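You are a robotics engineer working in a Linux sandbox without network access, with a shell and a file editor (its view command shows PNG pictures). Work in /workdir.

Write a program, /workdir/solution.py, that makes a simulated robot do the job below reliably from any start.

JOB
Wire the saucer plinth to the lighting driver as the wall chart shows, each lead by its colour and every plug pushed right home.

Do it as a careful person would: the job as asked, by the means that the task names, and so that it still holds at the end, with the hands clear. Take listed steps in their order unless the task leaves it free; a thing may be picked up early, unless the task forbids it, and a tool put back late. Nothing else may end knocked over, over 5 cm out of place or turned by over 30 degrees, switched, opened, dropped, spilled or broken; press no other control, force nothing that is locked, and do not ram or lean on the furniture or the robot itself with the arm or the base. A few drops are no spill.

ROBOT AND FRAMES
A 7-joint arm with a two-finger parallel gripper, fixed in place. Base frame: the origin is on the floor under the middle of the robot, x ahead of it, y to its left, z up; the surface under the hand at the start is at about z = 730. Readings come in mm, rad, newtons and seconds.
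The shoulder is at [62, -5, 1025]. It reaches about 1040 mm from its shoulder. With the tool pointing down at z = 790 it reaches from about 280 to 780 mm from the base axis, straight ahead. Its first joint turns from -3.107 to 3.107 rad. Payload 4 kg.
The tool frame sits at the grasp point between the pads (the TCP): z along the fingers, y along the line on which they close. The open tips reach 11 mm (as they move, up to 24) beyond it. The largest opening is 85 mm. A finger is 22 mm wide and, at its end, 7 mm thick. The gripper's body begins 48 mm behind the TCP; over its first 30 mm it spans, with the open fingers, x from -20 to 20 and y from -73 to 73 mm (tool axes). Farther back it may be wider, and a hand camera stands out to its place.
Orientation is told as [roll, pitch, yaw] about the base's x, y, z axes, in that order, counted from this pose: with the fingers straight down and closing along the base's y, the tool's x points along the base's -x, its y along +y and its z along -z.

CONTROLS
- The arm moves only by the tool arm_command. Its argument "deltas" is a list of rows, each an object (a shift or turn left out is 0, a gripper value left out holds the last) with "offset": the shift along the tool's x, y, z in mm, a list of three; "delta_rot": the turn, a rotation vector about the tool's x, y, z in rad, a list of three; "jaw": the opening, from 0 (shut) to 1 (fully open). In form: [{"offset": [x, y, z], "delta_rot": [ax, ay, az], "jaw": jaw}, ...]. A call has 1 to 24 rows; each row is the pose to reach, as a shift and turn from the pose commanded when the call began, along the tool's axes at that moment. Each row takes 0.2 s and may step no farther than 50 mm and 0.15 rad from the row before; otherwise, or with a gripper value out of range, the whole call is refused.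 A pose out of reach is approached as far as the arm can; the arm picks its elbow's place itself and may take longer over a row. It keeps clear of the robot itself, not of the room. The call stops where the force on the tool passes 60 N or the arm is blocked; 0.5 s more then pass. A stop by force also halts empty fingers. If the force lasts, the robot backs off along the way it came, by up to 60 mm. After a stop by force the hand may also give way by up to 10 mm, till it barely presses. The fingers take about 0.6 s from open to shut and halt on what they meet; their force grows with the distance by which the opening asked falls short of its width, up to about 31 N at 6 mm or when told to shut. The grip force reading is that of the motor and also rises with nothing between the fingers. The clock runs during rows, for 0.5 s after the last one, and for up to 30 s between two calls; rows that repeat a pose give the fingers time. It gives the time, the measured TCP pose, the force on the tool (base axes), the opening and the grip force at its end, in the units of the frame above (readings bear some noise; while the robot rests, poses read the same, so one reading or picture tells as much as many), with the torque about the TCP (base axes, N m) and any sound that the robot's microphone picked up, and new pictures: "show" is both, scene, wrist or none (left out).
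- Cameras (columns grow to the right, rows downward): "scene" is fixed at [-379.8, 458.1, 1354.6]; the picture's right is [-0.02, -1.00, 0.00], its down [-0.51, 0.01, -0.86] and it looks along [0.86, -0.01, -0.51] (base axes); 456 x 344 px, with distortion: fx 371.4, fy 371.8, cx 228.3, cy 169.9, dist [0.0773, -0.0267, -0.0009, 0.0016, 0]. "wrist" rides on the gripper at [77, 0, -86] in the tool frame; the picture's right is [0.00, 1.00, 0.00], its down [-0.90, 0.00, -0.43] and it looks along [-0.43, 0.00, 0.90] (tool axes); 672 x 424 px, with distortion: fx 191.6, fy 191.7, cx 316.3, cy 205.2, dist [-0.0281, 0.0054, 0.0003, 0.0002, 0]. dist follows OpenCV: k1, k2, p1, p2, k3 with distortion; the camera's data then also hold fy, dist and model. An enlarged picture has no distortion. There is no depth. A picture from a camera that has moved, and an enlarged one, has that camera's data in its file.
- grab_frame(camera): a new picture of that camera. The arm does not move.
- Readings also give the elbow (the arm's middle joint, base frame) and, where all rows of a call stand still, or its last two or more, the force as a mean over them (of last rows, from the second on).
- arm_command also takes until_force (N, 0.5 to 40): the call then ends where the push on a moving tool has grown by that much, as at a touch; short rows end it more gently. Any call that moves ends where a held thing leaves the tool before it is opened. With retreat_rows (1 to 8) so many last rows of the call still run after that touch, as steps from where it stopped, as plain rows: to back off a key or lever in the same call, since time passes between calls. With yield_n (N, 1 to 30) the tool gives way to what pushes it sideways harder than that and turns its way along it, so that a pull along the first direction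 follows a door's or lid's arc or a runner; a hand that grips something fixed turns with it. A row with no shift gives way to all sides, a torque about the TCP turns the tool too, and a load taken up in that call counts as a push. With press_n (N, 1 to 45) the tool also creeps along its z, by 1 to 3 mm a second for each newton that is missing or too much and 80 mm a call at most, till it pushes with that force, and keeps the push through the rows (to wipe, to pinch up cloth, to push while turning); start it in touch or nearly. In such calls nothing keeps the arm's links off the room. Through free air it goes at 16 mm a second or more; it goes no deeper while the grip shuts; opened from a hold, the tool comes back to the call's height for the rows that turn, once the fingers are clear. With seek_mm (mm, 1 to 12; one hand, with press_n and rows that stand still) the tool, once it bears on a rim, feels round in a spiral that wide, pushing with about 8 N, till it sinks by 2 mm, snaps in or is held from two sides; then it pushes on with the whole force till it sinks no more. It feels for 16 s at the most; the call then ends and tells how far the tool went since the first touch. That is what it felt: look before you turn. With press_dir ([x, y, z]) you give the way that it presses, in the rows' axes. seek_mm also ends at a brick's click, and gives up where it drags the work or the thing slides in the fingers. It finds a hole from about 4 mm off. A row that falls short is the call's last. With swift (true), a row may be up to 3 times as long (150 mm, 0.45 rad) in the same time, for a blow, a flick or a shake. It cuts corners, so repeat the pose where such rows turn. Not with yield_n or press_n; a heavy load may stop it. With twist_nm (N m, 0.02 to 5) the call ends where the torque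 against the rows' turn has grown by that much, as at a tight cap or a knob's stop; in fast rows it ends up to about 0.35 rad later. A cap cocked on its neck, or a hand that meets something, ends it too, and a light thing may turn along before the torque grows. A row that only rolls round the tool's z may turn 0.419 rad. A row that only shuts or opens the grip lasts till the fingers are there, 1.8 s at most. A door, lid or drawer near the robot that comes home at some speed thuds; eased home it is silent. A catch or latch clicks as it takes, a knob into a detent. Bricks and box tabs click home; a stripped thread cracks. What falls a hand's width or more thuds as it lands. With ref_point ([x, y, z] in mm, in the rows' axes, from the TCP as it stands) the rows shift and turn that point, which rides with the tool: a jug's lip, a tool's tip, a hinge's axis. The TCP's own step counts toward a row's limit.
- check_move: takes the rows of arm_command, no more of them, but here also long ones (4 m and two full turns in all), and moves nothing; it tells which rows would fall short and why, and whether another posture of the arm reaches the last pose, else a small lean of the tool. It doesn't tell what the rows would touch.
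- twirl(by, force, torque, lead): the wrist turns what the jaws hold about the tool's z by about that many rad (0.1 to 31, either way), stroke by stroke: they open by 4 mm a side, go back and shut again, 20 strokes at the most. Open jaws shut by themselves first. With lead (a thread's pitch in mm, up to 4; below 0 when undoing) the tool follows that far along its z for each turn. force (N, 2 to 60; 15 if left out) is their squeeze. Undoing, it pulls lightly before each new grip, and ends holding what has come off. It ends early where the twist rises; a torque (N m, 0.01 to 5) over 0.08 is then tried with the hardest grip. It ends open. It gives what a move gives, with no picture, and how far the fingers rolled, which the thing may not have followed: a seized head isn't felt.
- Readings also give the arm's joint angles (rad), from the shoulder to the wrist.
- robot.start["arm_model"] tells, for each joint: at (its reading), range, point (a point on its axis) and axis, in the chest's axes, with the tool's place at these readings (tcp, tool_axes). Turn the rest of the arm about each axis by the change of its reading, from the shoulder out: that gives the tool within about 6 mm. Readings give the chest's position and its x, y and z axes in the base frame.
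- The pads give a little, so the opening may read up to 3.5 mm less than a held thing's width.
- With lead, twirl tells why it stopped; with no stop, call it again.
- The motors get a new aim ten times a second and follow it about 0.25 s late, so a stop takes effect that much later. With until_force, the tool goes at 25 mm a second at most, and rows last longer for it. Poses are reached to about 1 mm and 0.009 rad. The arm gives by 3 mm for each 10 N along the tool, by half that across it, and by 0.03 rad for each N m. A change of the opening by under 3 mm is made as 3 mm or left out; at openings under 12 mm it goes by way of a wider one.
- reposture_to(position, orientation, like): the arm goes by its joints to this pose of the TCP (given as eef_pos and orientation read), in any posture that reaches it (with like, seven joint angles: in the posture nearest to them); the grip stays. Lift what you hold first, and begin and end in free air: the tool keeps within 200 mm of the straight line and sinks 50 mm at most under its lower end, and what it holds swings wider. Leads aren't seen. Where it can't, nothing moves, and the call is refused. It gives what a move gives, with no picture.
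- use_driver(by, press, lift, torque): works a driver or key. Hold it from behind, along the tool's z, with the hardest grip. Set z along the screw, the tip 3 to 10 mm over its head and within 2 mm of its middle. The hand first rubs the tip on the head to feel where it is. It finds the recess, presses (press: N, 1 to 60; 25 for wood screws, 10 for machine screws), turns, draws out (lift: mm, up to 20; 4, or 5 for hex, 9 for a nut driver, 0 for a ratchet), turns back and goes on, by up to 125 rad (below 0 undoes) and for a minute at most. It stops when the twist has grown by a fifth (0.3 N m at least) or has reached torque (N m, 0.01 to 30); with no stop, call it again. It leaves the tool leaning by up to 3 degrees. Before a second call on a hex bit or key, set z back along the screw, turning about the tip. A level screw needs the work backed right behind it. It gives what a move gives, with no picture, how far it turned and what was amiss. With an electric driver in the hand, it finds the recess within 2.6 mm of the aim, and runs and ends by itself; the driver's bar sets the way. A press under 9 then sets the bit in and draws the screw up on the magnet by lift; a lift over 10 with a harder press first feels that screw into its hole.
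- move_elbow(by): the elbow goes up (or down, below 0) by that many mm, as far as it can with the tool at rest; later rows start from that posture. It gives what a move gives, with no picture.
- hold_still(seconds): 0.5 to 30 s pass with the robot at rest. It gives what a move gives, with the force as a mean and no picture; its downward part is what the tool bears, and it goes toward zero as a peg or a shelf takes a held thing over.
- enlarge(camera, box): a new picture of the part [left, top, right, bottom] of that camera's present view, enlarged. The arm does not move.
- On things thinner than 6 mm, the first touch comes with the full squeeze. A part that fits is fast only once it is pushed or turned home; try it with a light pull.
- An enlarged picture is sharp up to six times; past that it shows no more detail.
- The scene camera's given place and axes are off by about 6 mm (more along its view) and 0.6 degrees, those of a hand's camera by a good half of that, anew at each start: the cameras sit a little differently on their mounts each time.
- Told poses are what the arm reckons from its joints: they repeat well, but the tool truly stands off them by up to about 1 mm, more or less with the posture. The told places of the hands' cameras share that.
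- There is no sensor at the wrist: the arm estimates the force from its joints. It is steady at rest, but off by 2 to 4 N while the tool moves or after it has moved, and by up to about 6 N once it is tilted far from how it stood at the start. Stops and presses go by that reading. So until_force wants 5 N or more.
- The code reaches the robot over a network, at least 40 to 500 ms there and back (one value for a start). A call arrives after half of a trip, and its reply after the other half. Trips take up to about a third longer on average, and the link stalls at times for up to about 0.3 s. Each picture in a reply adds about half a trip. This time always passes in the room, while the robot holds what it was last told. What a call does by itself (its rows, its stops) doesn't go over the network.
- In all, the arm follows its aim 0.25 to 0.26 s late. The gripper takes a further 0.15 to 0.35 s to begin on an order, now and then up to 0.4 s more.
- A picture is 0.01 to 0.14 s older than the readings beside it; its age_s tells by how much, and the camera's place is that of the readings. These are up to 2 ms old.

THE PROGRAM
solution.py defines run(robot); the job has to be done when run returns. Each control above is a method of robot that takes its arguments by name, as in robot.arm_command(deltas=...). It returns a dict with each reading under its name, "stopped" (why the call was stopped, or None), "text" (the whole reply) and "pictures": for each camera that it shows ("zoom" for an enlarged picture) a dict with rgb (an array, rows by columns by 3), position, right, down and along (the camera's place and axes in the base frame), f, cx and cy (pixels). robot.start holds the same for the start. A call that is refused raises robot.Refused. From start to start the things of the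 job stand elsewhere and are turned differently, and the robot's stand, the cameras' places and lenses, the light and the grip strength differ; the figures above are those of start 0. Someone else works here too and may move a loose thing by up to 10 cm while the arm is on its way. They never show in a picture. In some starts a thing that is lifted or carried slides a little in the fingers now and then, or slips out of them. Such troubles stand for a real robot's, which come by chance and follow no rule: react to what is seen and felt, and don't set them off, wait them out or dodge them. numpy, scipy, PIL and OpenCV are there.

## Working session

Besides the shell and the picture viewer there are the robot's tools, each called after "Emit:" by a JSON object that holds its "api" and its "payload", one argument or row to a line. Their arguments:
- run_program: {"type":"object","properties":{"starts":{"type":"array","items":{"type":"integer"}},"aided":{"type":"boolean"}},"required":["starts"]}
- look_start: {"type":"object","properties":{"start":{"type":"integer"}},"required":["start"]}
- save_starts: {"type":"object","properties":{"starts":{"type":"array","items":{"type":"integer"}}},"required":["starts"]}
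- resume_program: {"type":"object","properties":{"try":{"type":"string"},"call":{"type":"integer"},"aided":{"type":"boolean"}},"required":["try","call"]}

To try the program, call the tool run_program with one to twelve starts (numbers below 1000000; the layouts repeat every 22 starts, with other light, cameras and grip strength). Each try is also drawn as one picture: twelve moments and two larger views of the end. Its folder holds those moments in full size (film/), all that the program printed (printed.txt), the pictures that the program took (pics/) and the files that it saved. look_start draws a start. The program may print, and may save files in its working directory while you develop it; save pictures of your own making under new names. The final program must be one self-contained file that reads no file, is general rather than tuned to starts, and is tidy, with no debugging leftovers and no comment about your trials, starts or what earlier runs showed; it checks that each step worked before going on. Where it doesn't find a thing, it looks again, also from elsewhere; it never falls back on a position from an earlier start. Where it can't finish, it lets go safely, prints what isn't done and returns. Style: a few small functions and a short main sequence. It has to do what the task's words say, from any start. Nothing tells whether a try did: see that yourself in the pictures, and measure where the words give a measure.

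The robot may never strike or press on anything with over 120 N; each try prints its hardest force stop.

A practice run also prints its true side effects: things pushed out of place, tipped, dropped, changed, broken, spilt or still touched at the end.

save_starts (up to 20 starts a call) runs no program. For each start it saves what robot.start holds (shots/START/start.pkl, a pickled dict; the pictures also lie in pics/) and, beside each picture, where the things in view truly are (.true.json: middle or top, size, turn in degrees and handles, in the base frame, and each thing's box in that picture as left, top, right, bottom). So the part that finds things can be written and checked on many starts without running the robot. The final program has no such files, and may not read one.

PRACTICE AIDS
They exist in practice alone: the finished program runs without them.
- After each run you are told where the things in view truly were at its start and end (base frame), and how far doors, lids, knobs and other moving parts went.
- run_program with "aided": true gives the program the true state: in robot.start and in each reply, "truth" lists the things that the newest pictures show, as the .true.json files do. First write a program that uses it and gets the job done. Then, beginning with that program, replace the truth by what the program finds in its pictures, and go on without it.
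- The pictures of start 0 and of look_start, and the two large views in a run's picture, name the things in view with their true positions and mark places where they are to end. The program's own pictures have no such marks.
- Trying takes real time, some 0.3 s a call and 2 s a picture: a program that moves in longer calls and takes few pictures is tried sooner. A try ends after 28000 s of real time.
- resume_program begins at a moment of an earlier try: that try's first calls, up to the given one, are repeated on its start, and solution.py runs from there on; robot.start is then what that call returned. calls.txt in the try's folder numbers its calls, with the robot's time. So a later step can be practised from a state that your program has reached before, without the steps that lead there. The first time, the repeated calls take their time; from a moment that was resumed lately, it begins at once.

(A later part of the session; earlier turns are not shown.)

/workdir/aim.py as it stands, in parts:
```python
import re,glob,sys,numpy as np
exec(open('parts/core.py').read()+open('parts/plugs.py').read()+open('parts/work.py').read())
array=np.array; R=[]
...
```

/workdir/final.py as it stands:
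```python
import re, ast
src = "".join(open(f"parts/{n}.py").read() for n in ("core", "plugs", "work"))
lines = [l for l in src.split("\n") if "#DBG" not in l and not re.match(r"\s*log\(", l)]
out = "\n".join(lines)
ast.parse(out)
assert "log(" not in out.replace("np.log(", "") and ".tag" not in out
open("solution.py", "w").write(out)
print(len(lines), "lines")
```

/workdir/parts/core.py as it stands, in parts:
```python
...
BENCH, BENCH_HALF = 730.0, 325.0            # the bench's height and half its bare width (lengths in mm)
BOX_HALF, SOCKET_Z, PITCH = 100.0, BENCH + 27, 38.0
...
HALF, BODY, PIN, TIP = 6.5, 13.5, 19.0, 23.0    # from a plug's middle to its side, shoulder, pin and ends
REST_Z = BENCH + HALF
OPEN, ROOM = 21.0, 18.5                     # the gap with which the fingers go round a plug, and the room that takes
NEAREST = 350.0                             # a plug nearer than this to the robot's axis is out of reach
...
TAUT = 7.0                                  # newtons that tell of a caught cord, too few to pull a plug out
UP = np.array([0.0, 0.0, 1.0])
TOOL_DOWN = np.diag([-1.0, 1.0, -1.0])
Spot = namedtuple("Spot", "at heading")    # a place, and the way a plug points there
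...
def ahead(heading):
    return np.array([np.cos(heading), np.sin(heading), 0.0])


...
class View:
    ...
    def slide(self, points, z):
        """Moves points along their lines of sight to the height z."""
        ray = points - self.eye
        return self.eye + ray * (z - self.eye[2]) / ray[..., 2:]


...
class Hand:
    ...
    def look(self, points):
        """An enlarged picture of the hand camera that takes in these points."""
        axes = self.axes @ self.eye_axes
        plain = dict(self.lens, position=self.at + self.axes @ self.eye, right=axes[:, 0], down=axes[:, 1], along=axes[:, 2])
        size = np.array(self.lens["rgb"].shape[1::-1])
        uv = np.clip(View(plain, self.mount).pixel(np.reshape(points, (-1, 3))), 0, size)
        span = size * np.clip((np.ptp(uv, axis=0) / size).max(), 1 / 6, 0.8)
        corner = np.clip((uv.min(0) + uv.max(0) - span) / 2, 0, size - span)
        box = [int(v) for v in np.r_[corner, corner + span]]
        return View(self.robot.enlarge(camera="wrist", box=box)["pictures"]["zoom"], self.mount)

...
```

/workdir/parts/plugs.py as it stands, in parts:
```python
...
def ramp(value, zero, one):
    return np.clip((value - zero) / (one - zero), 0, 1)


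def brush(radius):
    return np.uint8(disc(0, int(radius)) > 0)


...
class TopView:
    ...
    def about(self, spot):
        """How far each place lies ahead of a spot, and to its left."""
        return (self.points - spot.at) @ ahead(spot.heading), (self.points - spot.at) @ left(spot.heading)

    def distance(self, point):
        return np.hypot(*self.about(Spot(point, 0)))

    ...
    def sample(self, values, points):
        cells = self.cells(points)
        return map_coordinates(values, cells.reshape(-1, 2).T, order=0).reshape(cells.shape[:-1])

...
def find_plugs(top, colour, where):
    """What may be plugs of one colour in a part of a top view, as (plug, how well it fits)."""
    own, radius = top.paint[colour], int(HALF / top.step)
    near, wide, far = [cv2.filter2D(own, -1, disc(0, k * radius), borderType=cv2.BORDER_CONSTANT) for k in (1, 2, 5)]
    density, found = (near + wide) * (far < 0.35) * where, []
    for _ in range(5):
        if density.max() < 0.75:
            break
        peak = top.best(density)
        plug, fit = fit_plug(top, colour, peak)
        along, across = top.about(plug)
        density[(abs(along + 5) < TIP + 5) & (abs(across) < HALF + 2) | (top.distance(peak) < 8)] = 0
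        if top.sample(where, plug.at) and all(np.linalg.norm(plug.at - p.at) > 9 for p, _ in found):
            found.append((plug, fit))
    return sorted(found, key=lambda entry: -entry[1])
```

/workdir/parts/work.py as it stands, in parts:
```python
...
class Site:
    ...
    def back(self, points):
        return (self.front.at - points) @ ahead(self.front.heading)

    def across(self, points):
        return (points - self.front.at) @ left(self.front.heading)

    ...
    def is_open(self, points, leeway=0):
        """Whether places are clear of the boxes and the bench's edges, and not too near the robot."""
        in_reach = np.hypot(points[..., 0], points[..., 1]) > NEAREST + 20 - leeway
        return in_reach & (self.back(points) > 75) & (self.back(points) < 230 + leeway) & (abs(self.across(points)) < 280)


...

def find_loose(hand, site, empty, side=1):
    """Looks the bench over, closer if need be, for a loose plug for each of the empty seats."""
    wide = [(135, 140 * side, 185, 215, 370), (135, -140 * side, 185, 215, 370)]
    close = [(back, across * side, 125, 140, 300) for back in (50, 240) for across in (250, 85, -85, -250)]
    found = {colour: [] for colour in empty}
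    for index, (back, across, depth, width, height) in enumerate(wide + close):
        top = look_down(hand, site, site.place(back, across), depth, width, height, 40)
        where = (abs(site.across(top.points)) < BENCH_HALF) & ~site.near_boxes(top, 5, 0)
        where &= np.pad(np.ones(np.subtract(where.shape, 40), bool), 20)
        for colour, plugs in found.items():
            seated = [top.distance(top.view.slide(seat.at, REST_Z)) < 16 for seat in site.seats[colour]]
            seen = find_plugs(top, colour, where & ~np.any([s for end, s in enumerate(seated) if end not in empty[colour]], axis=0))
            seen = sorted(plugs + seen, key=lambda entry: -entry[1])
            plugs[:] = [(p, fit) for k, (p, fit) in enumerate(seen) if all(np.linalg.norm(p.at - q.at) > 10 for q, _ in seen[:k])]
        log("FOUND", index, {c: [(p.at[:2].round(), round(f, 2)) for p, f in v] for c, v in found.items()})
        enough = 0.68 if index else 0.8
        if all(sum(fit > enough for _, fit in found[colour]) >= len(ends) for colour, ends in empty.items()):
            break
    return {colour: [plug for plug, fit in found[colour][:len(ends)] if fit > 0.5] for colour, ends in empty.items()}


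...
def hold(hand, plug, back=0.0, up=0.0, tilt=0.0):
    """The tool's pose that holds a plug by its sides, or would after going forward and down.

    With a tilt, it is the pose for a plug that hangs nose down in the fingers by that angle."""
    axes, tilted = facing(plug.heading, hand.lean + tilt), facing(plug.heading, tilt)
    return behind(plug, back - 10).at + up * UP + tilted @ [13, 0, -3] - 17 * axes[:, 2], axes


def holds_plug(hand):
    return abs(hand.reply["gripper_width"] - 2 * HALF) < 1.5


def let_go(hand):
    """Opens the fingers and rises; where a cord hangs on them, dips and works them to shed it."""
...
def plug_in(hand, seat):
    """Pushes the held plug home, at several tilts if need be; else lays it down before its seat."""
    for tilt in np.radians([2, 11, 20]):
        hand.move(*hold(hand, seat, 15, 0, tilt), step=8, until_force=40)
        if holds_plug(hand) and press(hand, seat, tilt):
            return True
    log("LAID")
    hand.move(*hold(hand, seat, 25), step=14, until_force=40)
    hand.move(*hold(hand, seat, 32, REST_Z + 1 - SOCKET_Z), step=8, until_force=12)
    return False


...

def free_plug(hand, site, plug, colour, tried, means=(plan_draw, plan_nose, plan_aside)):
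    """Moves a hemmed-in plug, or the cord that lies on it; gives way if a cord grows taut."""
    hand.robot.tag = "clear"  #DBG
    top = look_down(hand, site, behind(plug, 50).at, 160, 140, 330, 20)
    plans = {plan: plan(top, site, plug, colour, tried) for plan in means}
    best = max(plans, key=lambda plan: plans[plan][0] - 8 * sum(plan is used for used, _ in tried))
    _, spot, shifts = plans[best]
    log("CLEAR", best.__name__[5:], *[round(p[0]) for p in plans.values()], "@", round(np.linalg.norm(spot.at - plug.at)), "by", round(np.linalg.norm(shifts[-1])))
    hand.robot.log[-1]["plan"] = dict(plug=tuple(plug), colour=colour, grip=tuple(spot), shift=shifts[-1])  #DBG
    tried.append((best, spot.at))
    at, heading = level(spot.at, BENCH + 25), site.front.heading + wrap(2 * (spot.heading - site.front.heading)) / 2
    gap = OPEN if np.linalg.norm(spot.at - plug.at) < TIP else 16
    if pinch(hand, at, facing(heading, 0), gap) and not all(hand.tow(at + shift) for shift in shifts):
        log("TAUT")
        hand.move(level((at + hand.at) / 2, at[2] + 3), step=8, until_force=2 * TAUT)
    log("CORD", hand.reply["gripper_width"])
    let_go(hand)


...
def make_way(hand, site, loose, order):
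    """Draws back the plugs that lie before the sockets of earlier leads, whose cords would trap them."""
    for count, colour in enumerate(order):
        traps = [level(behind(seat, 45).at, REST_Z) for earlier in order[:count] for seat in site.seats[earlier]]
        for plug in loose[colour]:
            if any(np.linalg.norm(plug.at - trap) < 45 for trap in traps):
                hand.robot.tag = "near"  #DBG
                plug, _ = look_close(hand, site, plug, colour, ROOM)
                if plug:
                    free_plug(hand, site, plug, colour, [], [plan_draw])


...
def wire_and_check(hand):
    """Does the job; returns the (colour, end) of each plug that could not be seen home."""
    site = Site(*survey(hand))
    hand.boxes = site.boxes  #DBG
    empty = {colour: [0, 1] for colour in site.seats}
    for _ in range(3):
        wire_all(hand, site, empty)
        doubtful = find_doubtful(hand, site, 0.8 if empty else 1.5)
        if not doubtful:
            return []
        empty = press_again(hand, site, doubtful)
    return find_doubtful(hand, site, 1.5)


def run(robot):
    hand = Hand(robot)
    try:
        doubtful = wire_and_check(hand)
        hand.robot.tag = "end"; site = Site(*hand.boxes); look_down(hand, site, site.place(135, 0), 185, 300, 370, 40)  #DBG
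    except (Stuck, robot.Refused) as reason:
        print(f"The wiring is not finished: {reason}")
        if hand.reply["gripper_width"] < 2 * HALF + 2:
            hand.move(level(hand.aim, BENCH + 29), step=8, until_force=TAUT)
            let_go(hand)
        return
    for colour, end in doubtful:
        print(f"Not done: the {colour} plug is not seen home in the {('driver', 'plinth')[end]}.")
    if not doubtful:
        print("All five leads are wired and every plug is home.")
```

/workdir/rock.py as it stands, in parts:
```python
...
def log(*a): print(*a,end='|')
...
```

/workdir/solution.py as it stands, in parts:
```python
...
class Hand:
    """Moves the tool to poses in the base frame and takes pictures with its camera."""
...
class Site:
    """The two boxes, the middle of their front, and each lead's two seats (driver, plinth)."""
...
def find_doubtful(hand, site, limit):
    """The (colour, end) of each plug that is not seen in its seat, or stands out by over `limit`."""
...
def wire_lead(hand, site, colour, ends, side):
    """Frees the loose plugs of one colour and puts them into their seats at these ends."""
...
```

View /workdir/my/m.png

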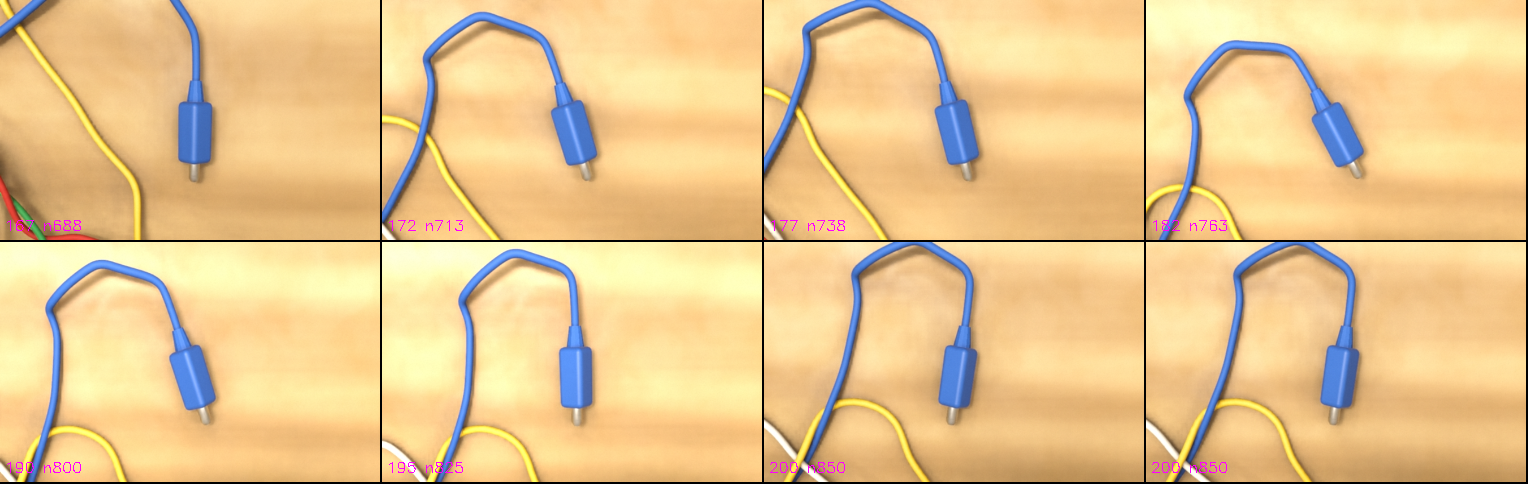

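```bash
cd /workdir && rm -rf parts_v8 && cp -r parts parts_v8 && python - <<'E'
p='parts/work.py'; s=open(p).read()
def rep(a,b):
    global s
    assert s.count(a)==1,(a,s.count(a)); s=s.replace(a,b)
rep('''def holds_plug(hand):
    return abs(hand.reply["gripper_width"] - 2 * HALF) < 1.5
''','''def holds_plug(hand):
    """Whether the fingers hold a plug by its faces, or by its edges if it lay rolled over."""
    width = hand.reply["gripper_width"]
    return abs(width - 2 * HALF) < 1.5 or abs(width - DIAGONAL) < 0.8
''')
rep('''    """Pushes the held plug home, at several tilts if need be; else lays it down before its seat."""
''','''    """Pushes the held plug home, at several tilts if need be; else lays it down before its seat."""
    if hand.reply["gripper_width"] > HALF + DIAGONAL / 2:      # it lay on an edge, so it sits higher in the fingers
        seat = Spot(seat.at - (DIAGONAL / 2 - HALF) * UP, seat.heading)
''')
rep('''def free_plug(hand, site, plug, colour, tried, means=(plan_draw, plan_nose, plan_aside)):''','''def free_plug(hand, site, plug, colour, tried, means=(plan_draw, plan_nose, plan_aside), least_merit=-np.inf):''')
rep('''    _, spot, shifts = plans[best]
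''','''    merit, spot, shifts = plans[best]
    if merit < least_merit:
        log("SKIP", round(merit))
        return
''')
rep('''free_plug(hand, site, plug, colour, [], [plan_draw])''','''free_plug(hand, site, plug, colour, [], [plan_draw], CLEAR_WAY)''')
rep('''    for _ in range(3):
        wire_all''','''    for _ in range(5):
        wire_all''')
rep('''        if hand.reply["gripper_width"] < 2 * HALF + 2:
''','''        if hand.reply["gripper_width"] < DIAGONAL + 1:
''')
open(p,'w').write(s)
p='parts/core.py'; s=open(p).read()
rep('''REST_Z = BENCH + HALF
''','''DIAGONAL = 18.0                             # a plug's width from edge to edge
REST_Z = BENCH + HALF
''')
rep('''UP = np.array''','''CLEAR_WAY = 54.0                            # the merit of a move that disturbs no other lead
UP = np.array''')
open(p,'w').write(s)
E
cat rock.py | head -40; sed -n '655,668p' runs/027_start227/calls.txt | cut -c1-160; grep '^CAL' runs/027_start227/dbg.txt
```

```text
import sys,re
run,colour,end=sys.argv[1:4]
cal=re.search(r'^CAL.*rms [\d.]+ (.*)$',open(f'runs/{run}/dbg.txt').read(),re.M)[1]
src=''.join(open(f'parts/{n}.py').read() for n in('core','plugs','work'))
src+=f'''
def log(*a): print(*a,end='|')
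class R:
    def __init__(s,r): s.r=r; s.start=dict(r.start,pictures=r.grab_frame(camera='wrist')['pictures'])
    def __getattr__(s,n): return getattr(s.r,n)
def run(robot):
    array=np.array
    hand=Hand(R(robot)); hand.lean=-robot.start['orientation'][1]
    site=Site(*[Spot(a,np.radians(h)) for a,h in {cal}])
    print(plug_in(hand,site.seats['{colour}'][{end}])); let_go(hand)
'''
open('solution.py','w').write(src)
655 1311.0 s arm_command
656 1314.9 s arm_command
657 1317.3 s arm_command
658 1319.1 s arm_command
659 1325.0 s arm_command
660 1326.9 s arm_command
661 1327.2 s enlarge
662 1329.2 s arm_command
663 1329.6 s enlarge
664 1331.5 s arm_command
665 1332.9 s arm_command
666 1334.7 s arm_command
667 1336.6 s arm_command
668 1338.3 s arm_command
CAL 30 [ 1.66  0.18 -5.36] [ 0.2  -0.13  0.12] rms 0.21 [(array([566.3, 343.9, 757. ]), -0.3), (array([566.6,  87.6, 757. ]), -0.3)]
```

```bash
cd /workdir && python - <<'E'
src=''.join(open(f'parts/{n}.py').read() for n in('core','plugs','work'))
src+='''
def log(*a): print(*a,end='|')
class R:
    def __init__(s,r): s.r=r; s.start=dict(r.start,pictures=r.grab_frame(camera='wrist')['pictures']); s.log=[{}]
    def __getattr__(s,n): return getattr(s.r,n)
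def run(robot):
    array=np.array
    hand=Hand(R(robot)); hand.mount=np.r_[1.66,0.18,-5.36,np.radians([0.2,-0.13,0.12])]
    site=Site(*[Spot(a,np.radians(h)) for a,h in [(array([566.3, 343.9, 757. ]), -0.3), (array([566.6,  87.6, 757. ]), -0.3)]])
    global holds_plug
    old=holds_plug
    def holds_plug(h):
        log('w',h.reply['gripper_width']); return old(h)
    wire_lead(hand,site,'blue',[0],1)
    print(find_doubtful(hand,site,1.5))
'''
open('solution.py','w').write(src)
E
```

```text
(no output)
```

Emit:
{"api": "resume_program", "payload": {
  "try": "027_start227",
  "call": 659
}}

```text
start 227: the program ran to its end; ended at 1368 s after 22 calls; force stops 0; side effects: none; picture: runs/028_start227/film.png
truly, at the start (base frame, mm): green lead middle [398.0, 471.0, 733.0]; green plug middle [519.0, 444.0, 736.0], turned -111.0 degrees; green plug middle [505.0, 407.0, 736.0], turned -111.0 degrees; red lead middle [354.0, 366.0, 733.0]; red plug middle [478.0, 364.0, 736.0], turned -100.0 degrees; red plug middle [471.0, 325.0, 736.0], turned -100.0 degrees; white lead middle [321.0, 290.0, 732.0]; white plug middle [444.0, 271.0, 736.0], turned -108.0 degrees; white plug middle [432.0, 233.0, 736.0], turned -108.0 degrees; blue lead middle [358.0, 110.0, 733.0]; blue plug middle [487.0, 140.0, 736.0], turned -84.0 degrees; blue plug middle [474.0, 102.0, 736.0], turned -84.0 degrees; yellow lead middle [389.0, 53.0, 733.0]; yellow plug middle [512.0, 41.0, 736.0], turned -103.0 degrees; yellow plug middle [503.0, 2.0, 736.0], turned -103.0 degrees; crew cabin middle [440.0, 623.0, 775.0], turned -90.0 degrees
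truly, at the end (base frame, mm): green lead middle [456.0, 163.0, 742.0]; green plug middle [551.0, 305.0, 755.0], turned -89.0 degrees; green plug middle [551.0, 12.0, 755.0], turned -91.0 degrees; red lead middle [473.0, 259.0, 749.0]; red plug middle [551.0, 419.0, 756.0], turned -89.0 degrees; red plug middle [551.0, 125.0, 756.0], turned -90.0 degrees; white lead middle [452.0, 198.0, 738.0]; white plug middle [551.0, 267.0, 756.0], turned -90.0 degrees; white plug middle [551.0, 87.0, 756.0], turned -90.0 degrees; blue lead middle [475.0, 226.0, 746.0]; blue plug middle [551.0, 50.0, 756.0], turned -91.0 degrees; blue plug middle [551.0, 381.0, 755.0], turned 92.0 degrees; yellow lead middle [439.0, 259.0, 739.0]; yellow plug middle [551.0, 343.0, 755.0], turned -90.0 degrees; yellow plug middle [551.0, 163.0, 756.0], turned -90.0 degrees; red gear middle [500.0, -180.0, 754.0], turned -90.0 degrees
FOUND 0 {'blue': [(array([425., 372.]), np.float64(0.9))]}|CLOSE blue Spot(at=array([425.26352089, 372.49138216, 736.5       ]), heading=np.float64(0.0)) 0.89 47.6|w 18.0|w 18.0|w 18.0|w 18.0|w 18.0|w 18.0|PUSH 22 -1.2 snap|OK|GAPS r0.5 b0.5 y0.7 g0.2 w0.2 r0.2 b0.0 y0.2 g0.2 w-0.5|[]
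```

```bash
cd /workdir && python final.py && awk 'length>120{print FILENAME":"FNR": "length": "$0}' solution.py
```

```text
804 lines
solution.py:145: 125:         plain = dict(self.lens, position=self.at + self.axes @ self.eye, right=axes[:, 0], down=axes[:, 1], along=axes[:, 2])
solution.py:310: 123:     glare = cv2.morphologyEx(yellow, cv2.MORPH_CLOSE, brush(HALF / step)) * ramp(bright, -0.02, 0.05) * ramp(y, 0.15, 0.08)
solution.py:311: 126:     white = ramp(y, 0.12, 0.24) * ramp(y, 0.6, 0.47) * ramp(x, 0.4, 0.3) * ramp(x, -0.05, 0.03) * ramp(y + bright, 0.05, 0.25)
solution.py:312: 127:     not_blue, not_green = [1 - cv2.dilate(paint, brush(2 / step)) for paint in (blue, green)]   # their edges mix with the wood
solution.py:321: 122:     rims = [np.c_[np.full(12, x), r * np.cos(turn), r * np.sin(turn)] for x, r in ((-BODY, 4.3), (-TIP, 2.8), (-33, 1.5))]
solution.py:405: 125:     heading = max(np.arange(0, np.pi, 0.08), key=lambda h: top.sample(top.paint[other], at + np.outer(line, ahead(h))).sum())
solution.py:469: 131:         return np.any([(along > -front) & (abs(across) < BOX_HALF + side) for along, across in map(top.about, self.boxes)], axis=0)
solution.py:474: 122:         return in_reach & (self.back(points) > 75) & (self.back(points) < 230 + leeway) & (abs(self.across(points)) < 280)
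solution.py:499: 132:             seen = find_plugs(top, colour, where & ~np.any([s for end, s in enumerate(seated) if end not in empty[colour]], axis=0))
solution.py:501: 130:             plugs[:] = [(p, fit) for k, (p, fit) in enumerate(seen) if all(np.linalg.norm(p.at - q.at) > 10 for q, _ in seen[:k])]
solution.py:595: 129:         snapped, short = "snap" in str(hand.reply.get("heard")), (hold(hand, seat, tilt=tilt)[0] - hand.at) @ ahead(seat.heading)
solution.py:680: 126:     return merit * in_the_way - 3 - 0.4 * max(30 - np.linalg.norm(shift), 0), spot, [15 * UP, shift + 20 * UP, shift + 3 * UP]
```

```bash
cd /workdir && python - <<'E'
def edit(p, pairs):
    s=open(p).read()
    for a,b in pairs:
        assert s.count(a)==1,(a,s.count(a)); s=s.replace(a,b)
    open(p,'w').write(s)
edit('parts/core.py',[
('''        axes = self.axes @ self.eye_axes
        plain = dict(self.lens, position=self.at + self.axes @ self.eye, right=axes[:, 0], down=axes[:, 1], along=axes[:, 2])
''','''        right, down, along = (self.axes @ self.eye_axes).T
        plain = dict(self.lens, position=self.at + self.axes @ self.eye, right=right, down=down, along=along)
''')])
edit('parts/plugs.py',[
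('''    glare = cv2.morphologyEx(yellow, cv2.MORPH_CLOSE, brush(HALF / step)) * ramp(bright, -0.02, 0.05) * ramp(y, 0.15, 0.08)
    white = ramp(y, 0.12, 0.24) * ramp(y, 0.6, 0.47) * ramp(x, 0.4, 0.3) * ramp(x, -0.05, 0.03) * ramp(y + bright, 0.05, 0.25)
    not_blue, not_green = [1 - cv2.dilate(paint, brush(2 / step)) for paint in (blue, green)]   # their edges mix with the wood
''','''    amid_yellow = cv2.morphologyEx(yellow, cv2.MORPH_CLOSE, brush(HALF / step))
    glare = amid_yellow * ramp(bright, -0.02, 0.05) * ramp(y, 0.15, 0.08)
    grey = ramp(y, 0.12, 0.24) * ramp(y, 0.6, 0.47) * ramp(x, 0.4, 0.3) * ramp(x, -0.05, 0.03)
    white = grey * ramp(y + bright, 0.05, 0.25)
    # Where blue and green blur into the wood, they pass for white and yellow.
    not_blue, not_green = [1 - cv2.dilate(paint, brush(2 / step)) for paint in (blue, green)]
'''),
('''    rims = [np.c_[np.full(12, x), r * np.cos(turn), r * np.sin(turn)] for x, r in ((-BODY, 4.3), (-TIP, 2.8), (-33, 1.5))]
''','''    rims = [np.c_[np.full(12, x), radius * np.cos(turn), radius * np.sin(turn)]
            for x, radius in ((-BODY, 4.3), (-TIP, 2.8), (-33, 1.5))]
'''),
('''    heading = max(np.arange(0, np.pi, 0.08), key=lambda h: top.sample(top.paint[other], at + np.outer(line, ahead(h))).sum())
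''','''    headings = np.arange(0, np.pi, 0.08)
    heading = max(headings, key=lambda h: top.sample(top.paint[other], at + np.outer(line, ahead(h))).sum())
''')])
edit('parts/work.py',[
('''        return np.any([(along > -front) & (abs(across) < BOX_HALF + side) for along, across in map(top.about, self.boxes)], axis=0)
''','''        offsets = [top.about(box) for box in self.boxes]
        return np.any([(along > -front) & (abs(across) < BOX_HALF + side) for along, across in offsets], axis=0)
'''),
('''        in_reach = np.hypot(points[..., 0], points[..., 1]) > NEAREST + 20 - leeway
        return in_reach & (self.back(points) > 75) & (self.back(points) < 230 + leeway) & (abs(self.across(points)) < 280)
''','''        back, in_reach = self.back(points), np.hypot(points[..., 0], points[..., 1]) > NEAREST + 20 - leeway
        return in_reach & (back > 75) & (back < 230 + leeway) & (abs(self.across(points)) < 280)
'''),
('''def find_loose(hand, site, empty, side=1):''','''def distinct(plugs):
    """The best fitting of the (plug, fit) seen at each place, best first."""
    plugs = sorted(plugs, key=lambda entry: -entry[1])
    return [(plug, fit) for count, (plug, fit) in enumerate(plugs)
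            if all(np.linalg.norm(plug.at - better.at) > 10 for better, _ in plugs[:count])]


def find_loose(hand, site, empty, side=1):'''),
('''        for colour, plugs in found.items():
            seated = [top.distance(top.view.slide(seat.at, REST_Z)) < 16 for seat in site.seats[colour]]
            seen = find_plugs(top, colour, where & ~np.any([s for end, s in enumerate(seated) if end not in empty[colour]], axis=0))
            seen = sorted(plugs + seen, key=lambda entry: -entry[1])
            plugs[:] = [(p, fit) for k, (p, fit) in enumerate(seen) if all(np.linalg.norm(p.at - q.at) > 10 for q, _ in seen[:k])]
''','''        for colour, ends in empty.items():
            filled = [seat for end, seat in enumerate(site.seats[colour]) if end not in ends]
            seated = np.any([top.distance(top.view.slide(seat.at, REST_Z)) < 16 for seat in filled], axis=0)
            found[colour] = distinct(found[colour] + find_plugs(top, colour, where & ~seated))
'''),
('''        snapped, short = "snap" in str(hand.reply.get("heard")), (hold(hand, seat, tilt=tilt)[0] - hand.at) @ ahead(seat.heading)
''','''        snapped = "snap" in str(hand.reply.get("heard"))
        short = (hold(hand, seat, tilt=tilt)[0] - hand.at) @ ahead(seat.heading)
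'''),
('''    return merit * in_the_way - 3 - 0.4 * max(30 - np.linalg.norm(shift), 0), spot, [15 * UP, shift + 20 * UP, shift + 3 * UP]
''','''    merit = merit * in_the_way - 3 - 0.4 * max(30 - np.linalg.norm(shift), 0)
    return merit, spot, [15 * UP, shift + 20 * UP, shift + 3 * UP]
''')])
E
python final.py && awk 'length>120' solution.py | wc -l; grep -n -i 'log\b\|dbg\|tag\|open(\|pickle\|truth\|start [0-9]' solution.py
python - <<'E'
import symtable, builtins, importlib.util
src=open('solution.py').read()
spec=importlib.util.spec_from_file_location('s','solution.py'); m=importlib.util.module_from_spec(spec); spec.loader.exec_module(m)
used=set()
def walk(t):
    for s in t.get_symbols():
        if s.is_referenced() and (s.is_global() or t.get_type()=='module'):
            used.add(s.get_name())
            if not hasattr(m,s.get_name()) and not hasattr(builtins,s.get_name()): print('undefined',s.get_name(),t.get_name())
        if t.get_type()=='function' and s.is_assigned() and not s.is_referenced() and s.get_name()!='_' and not any(s.get_name() in c.get_identifiers() for c in t.get_children()): print('unused local',s.get_name(),t.get_name())
    for c in t.get_children(): walk(c)
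walk(symtable.symtable(src,'s','exec'))
print('unused globals',[n for n in vars(m) if not n.startswith('__') and n not in used])
E
sed -n '/^def wire_lead/,$p' solution.py; rm -rf __pycache__; cp solution.py final_v9.py
```

```text
818 lines
0
292:    """Log ratios green/red and blue/green and log brightness, less those of the wood nearby."""
293:    r, g, b = cv2.split(np.log(cv2.GaussianBlur(rgb, (0, 0), 0.7) + 4))
477:    def is_open(self, points, leeway=0):
658:    allowed = site.is_open(top.points) & site.is_open(top.points + spot.at - plug.at, leeway=70)
unused local jaw move
unused local rows errors
unused local signs plug_parts
unused local turn plug_parts
unused local axes cover
unused local shrink climb
unused local pin nearest_cord
unused local own find_plugs
unused local radius find_plugs
unused local seat __init__
unused local top free_plug
unused globals ['run']
def wire_lead(hand, site, colour, ends, side):
    """Frees the loose plugs of one colour and puts them into their seats at these ends."""
    misses, tried = 0, []
    for _ in range(12):
        plugs = find_loose(hand, site, {colour: ends}, np.sign(side) or 1)[colour] if ends else []
        if not plugs:
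            return
        first, end = first_move(plugs, site.seats[colour], ends)
        seat, side = site.seats[colour][end], site.across(first.at)
        for plug in [other for other in plugs if np.linalg.norm(other.at - first.at) > 33 and not tried] + [first]:
            plug, free = look_close(hand, site, plug, colour, ROOM - np.clip(len(tried) - 1, 0, 5))
            if plug and not free:
                break
        if free and misses < 2:
            if not (grip(hand, plug) and carry(hand, plug, seat)):
                misses = 2
            elif plug_in(hand, seat):
                ends, misses, tried = [other for other in ends if other != end], 0, []
            else:
                misses += 1
            let_go(hand)
        elif plug:
            free_plug(hand, site, plug, colour, tried)
            misses = 0


def make_way(hand, site, loose, order):
    """Draws back the plugs that lie before the sockets of earlier leads, whose cords would trap them."""
    for count, colour in enumerate(order):
        traps = [level(behind(seat, 45).at, REST_Z) for earlier in order[:count] for seat in site.seats[earlier]]
        for plug in loose[colour]:
            if any(np.linalg.norm(plug.at - trap) < 45 for trap in traps):
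                plug, _ = look_close(hand, site, plug, colour, ROOM)
                if plug:
                    free_plug(hand, site, plug, colour, [], [plan_draw], CLEAR_WAY)


def wire_all(hand, site, empty):
    """Wires short leads that lie in the middle first: the cords of the others will cross there."""
    span = {colour: np.linalg.norm(a.at - b.at) for colour, (a, b) in site.seats.items()}
    while empty:
        loose = find_loose(hand, site, empty)
        lies = {colour: np.mean([site.across(plug.at) for plug in plugs] or 0) for colour, plugs in loose.items()}
        order = sorted(empty, key=lambda colour: abs(lies[colour]) + 0.3 * span[colour])
        make_way(hand, site, loose, order)
        wire_lead(hand, site, order[0], empty[order[0]], lies[order[0]])
        empty = {colour: empty[colour] for colour in order[1:]}


def press_again(hand, site, doubtful):
    """Feels for a plug in each of these seats and pushes it home; returns the empty ends by colour."""
    empty = {}
    for colour, end in doubtful:
        if grip(hand, site.seats[colour][end]):
            press(hand, site.seats[colour][end])
        else:
            empty.setdefault(colour, []).append(end)
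        let_go(hand)
    return empty


def wire_and_check(hand):
    """Does the job; returns the (colour, end) of each plug that could not be seen home."""
    site = Site(*survey(hand))
    empty = {colour: [0, 1] for colour in site.seats}
    for _ in range(5):
        wire_all(hand, site, empty)
        doubtful = find_doubtful(hand, site, 0.8 if empty else 1.5)
        if not doubtful:
            return []
        empty = press_again(hand, site, doubtful)
    return find_doubtful(hand, site, 1.5)


def run(robot):
    hand = Hand(robot)
    try:
        doubtful = wire_and_check(hand)
    except (Stuck, robot.Refused) as reason:
        print(f"The wiring is not finished: {reason}")
        if hand.reply["gripper_width"] < DIAGONAL + 1:
            hand.move(level(hand.aim, BENCH + 29), step=8, until_force=TAUT)
            let_go(hand)
        return
    for colour, end in doubtful:
        print(f"Not done: the {colour} plug is not seen home in the {('driver', 'plinth')[end]}.")
    if not doubtful:
        print("All five leads are wired and every plug is home.")
```

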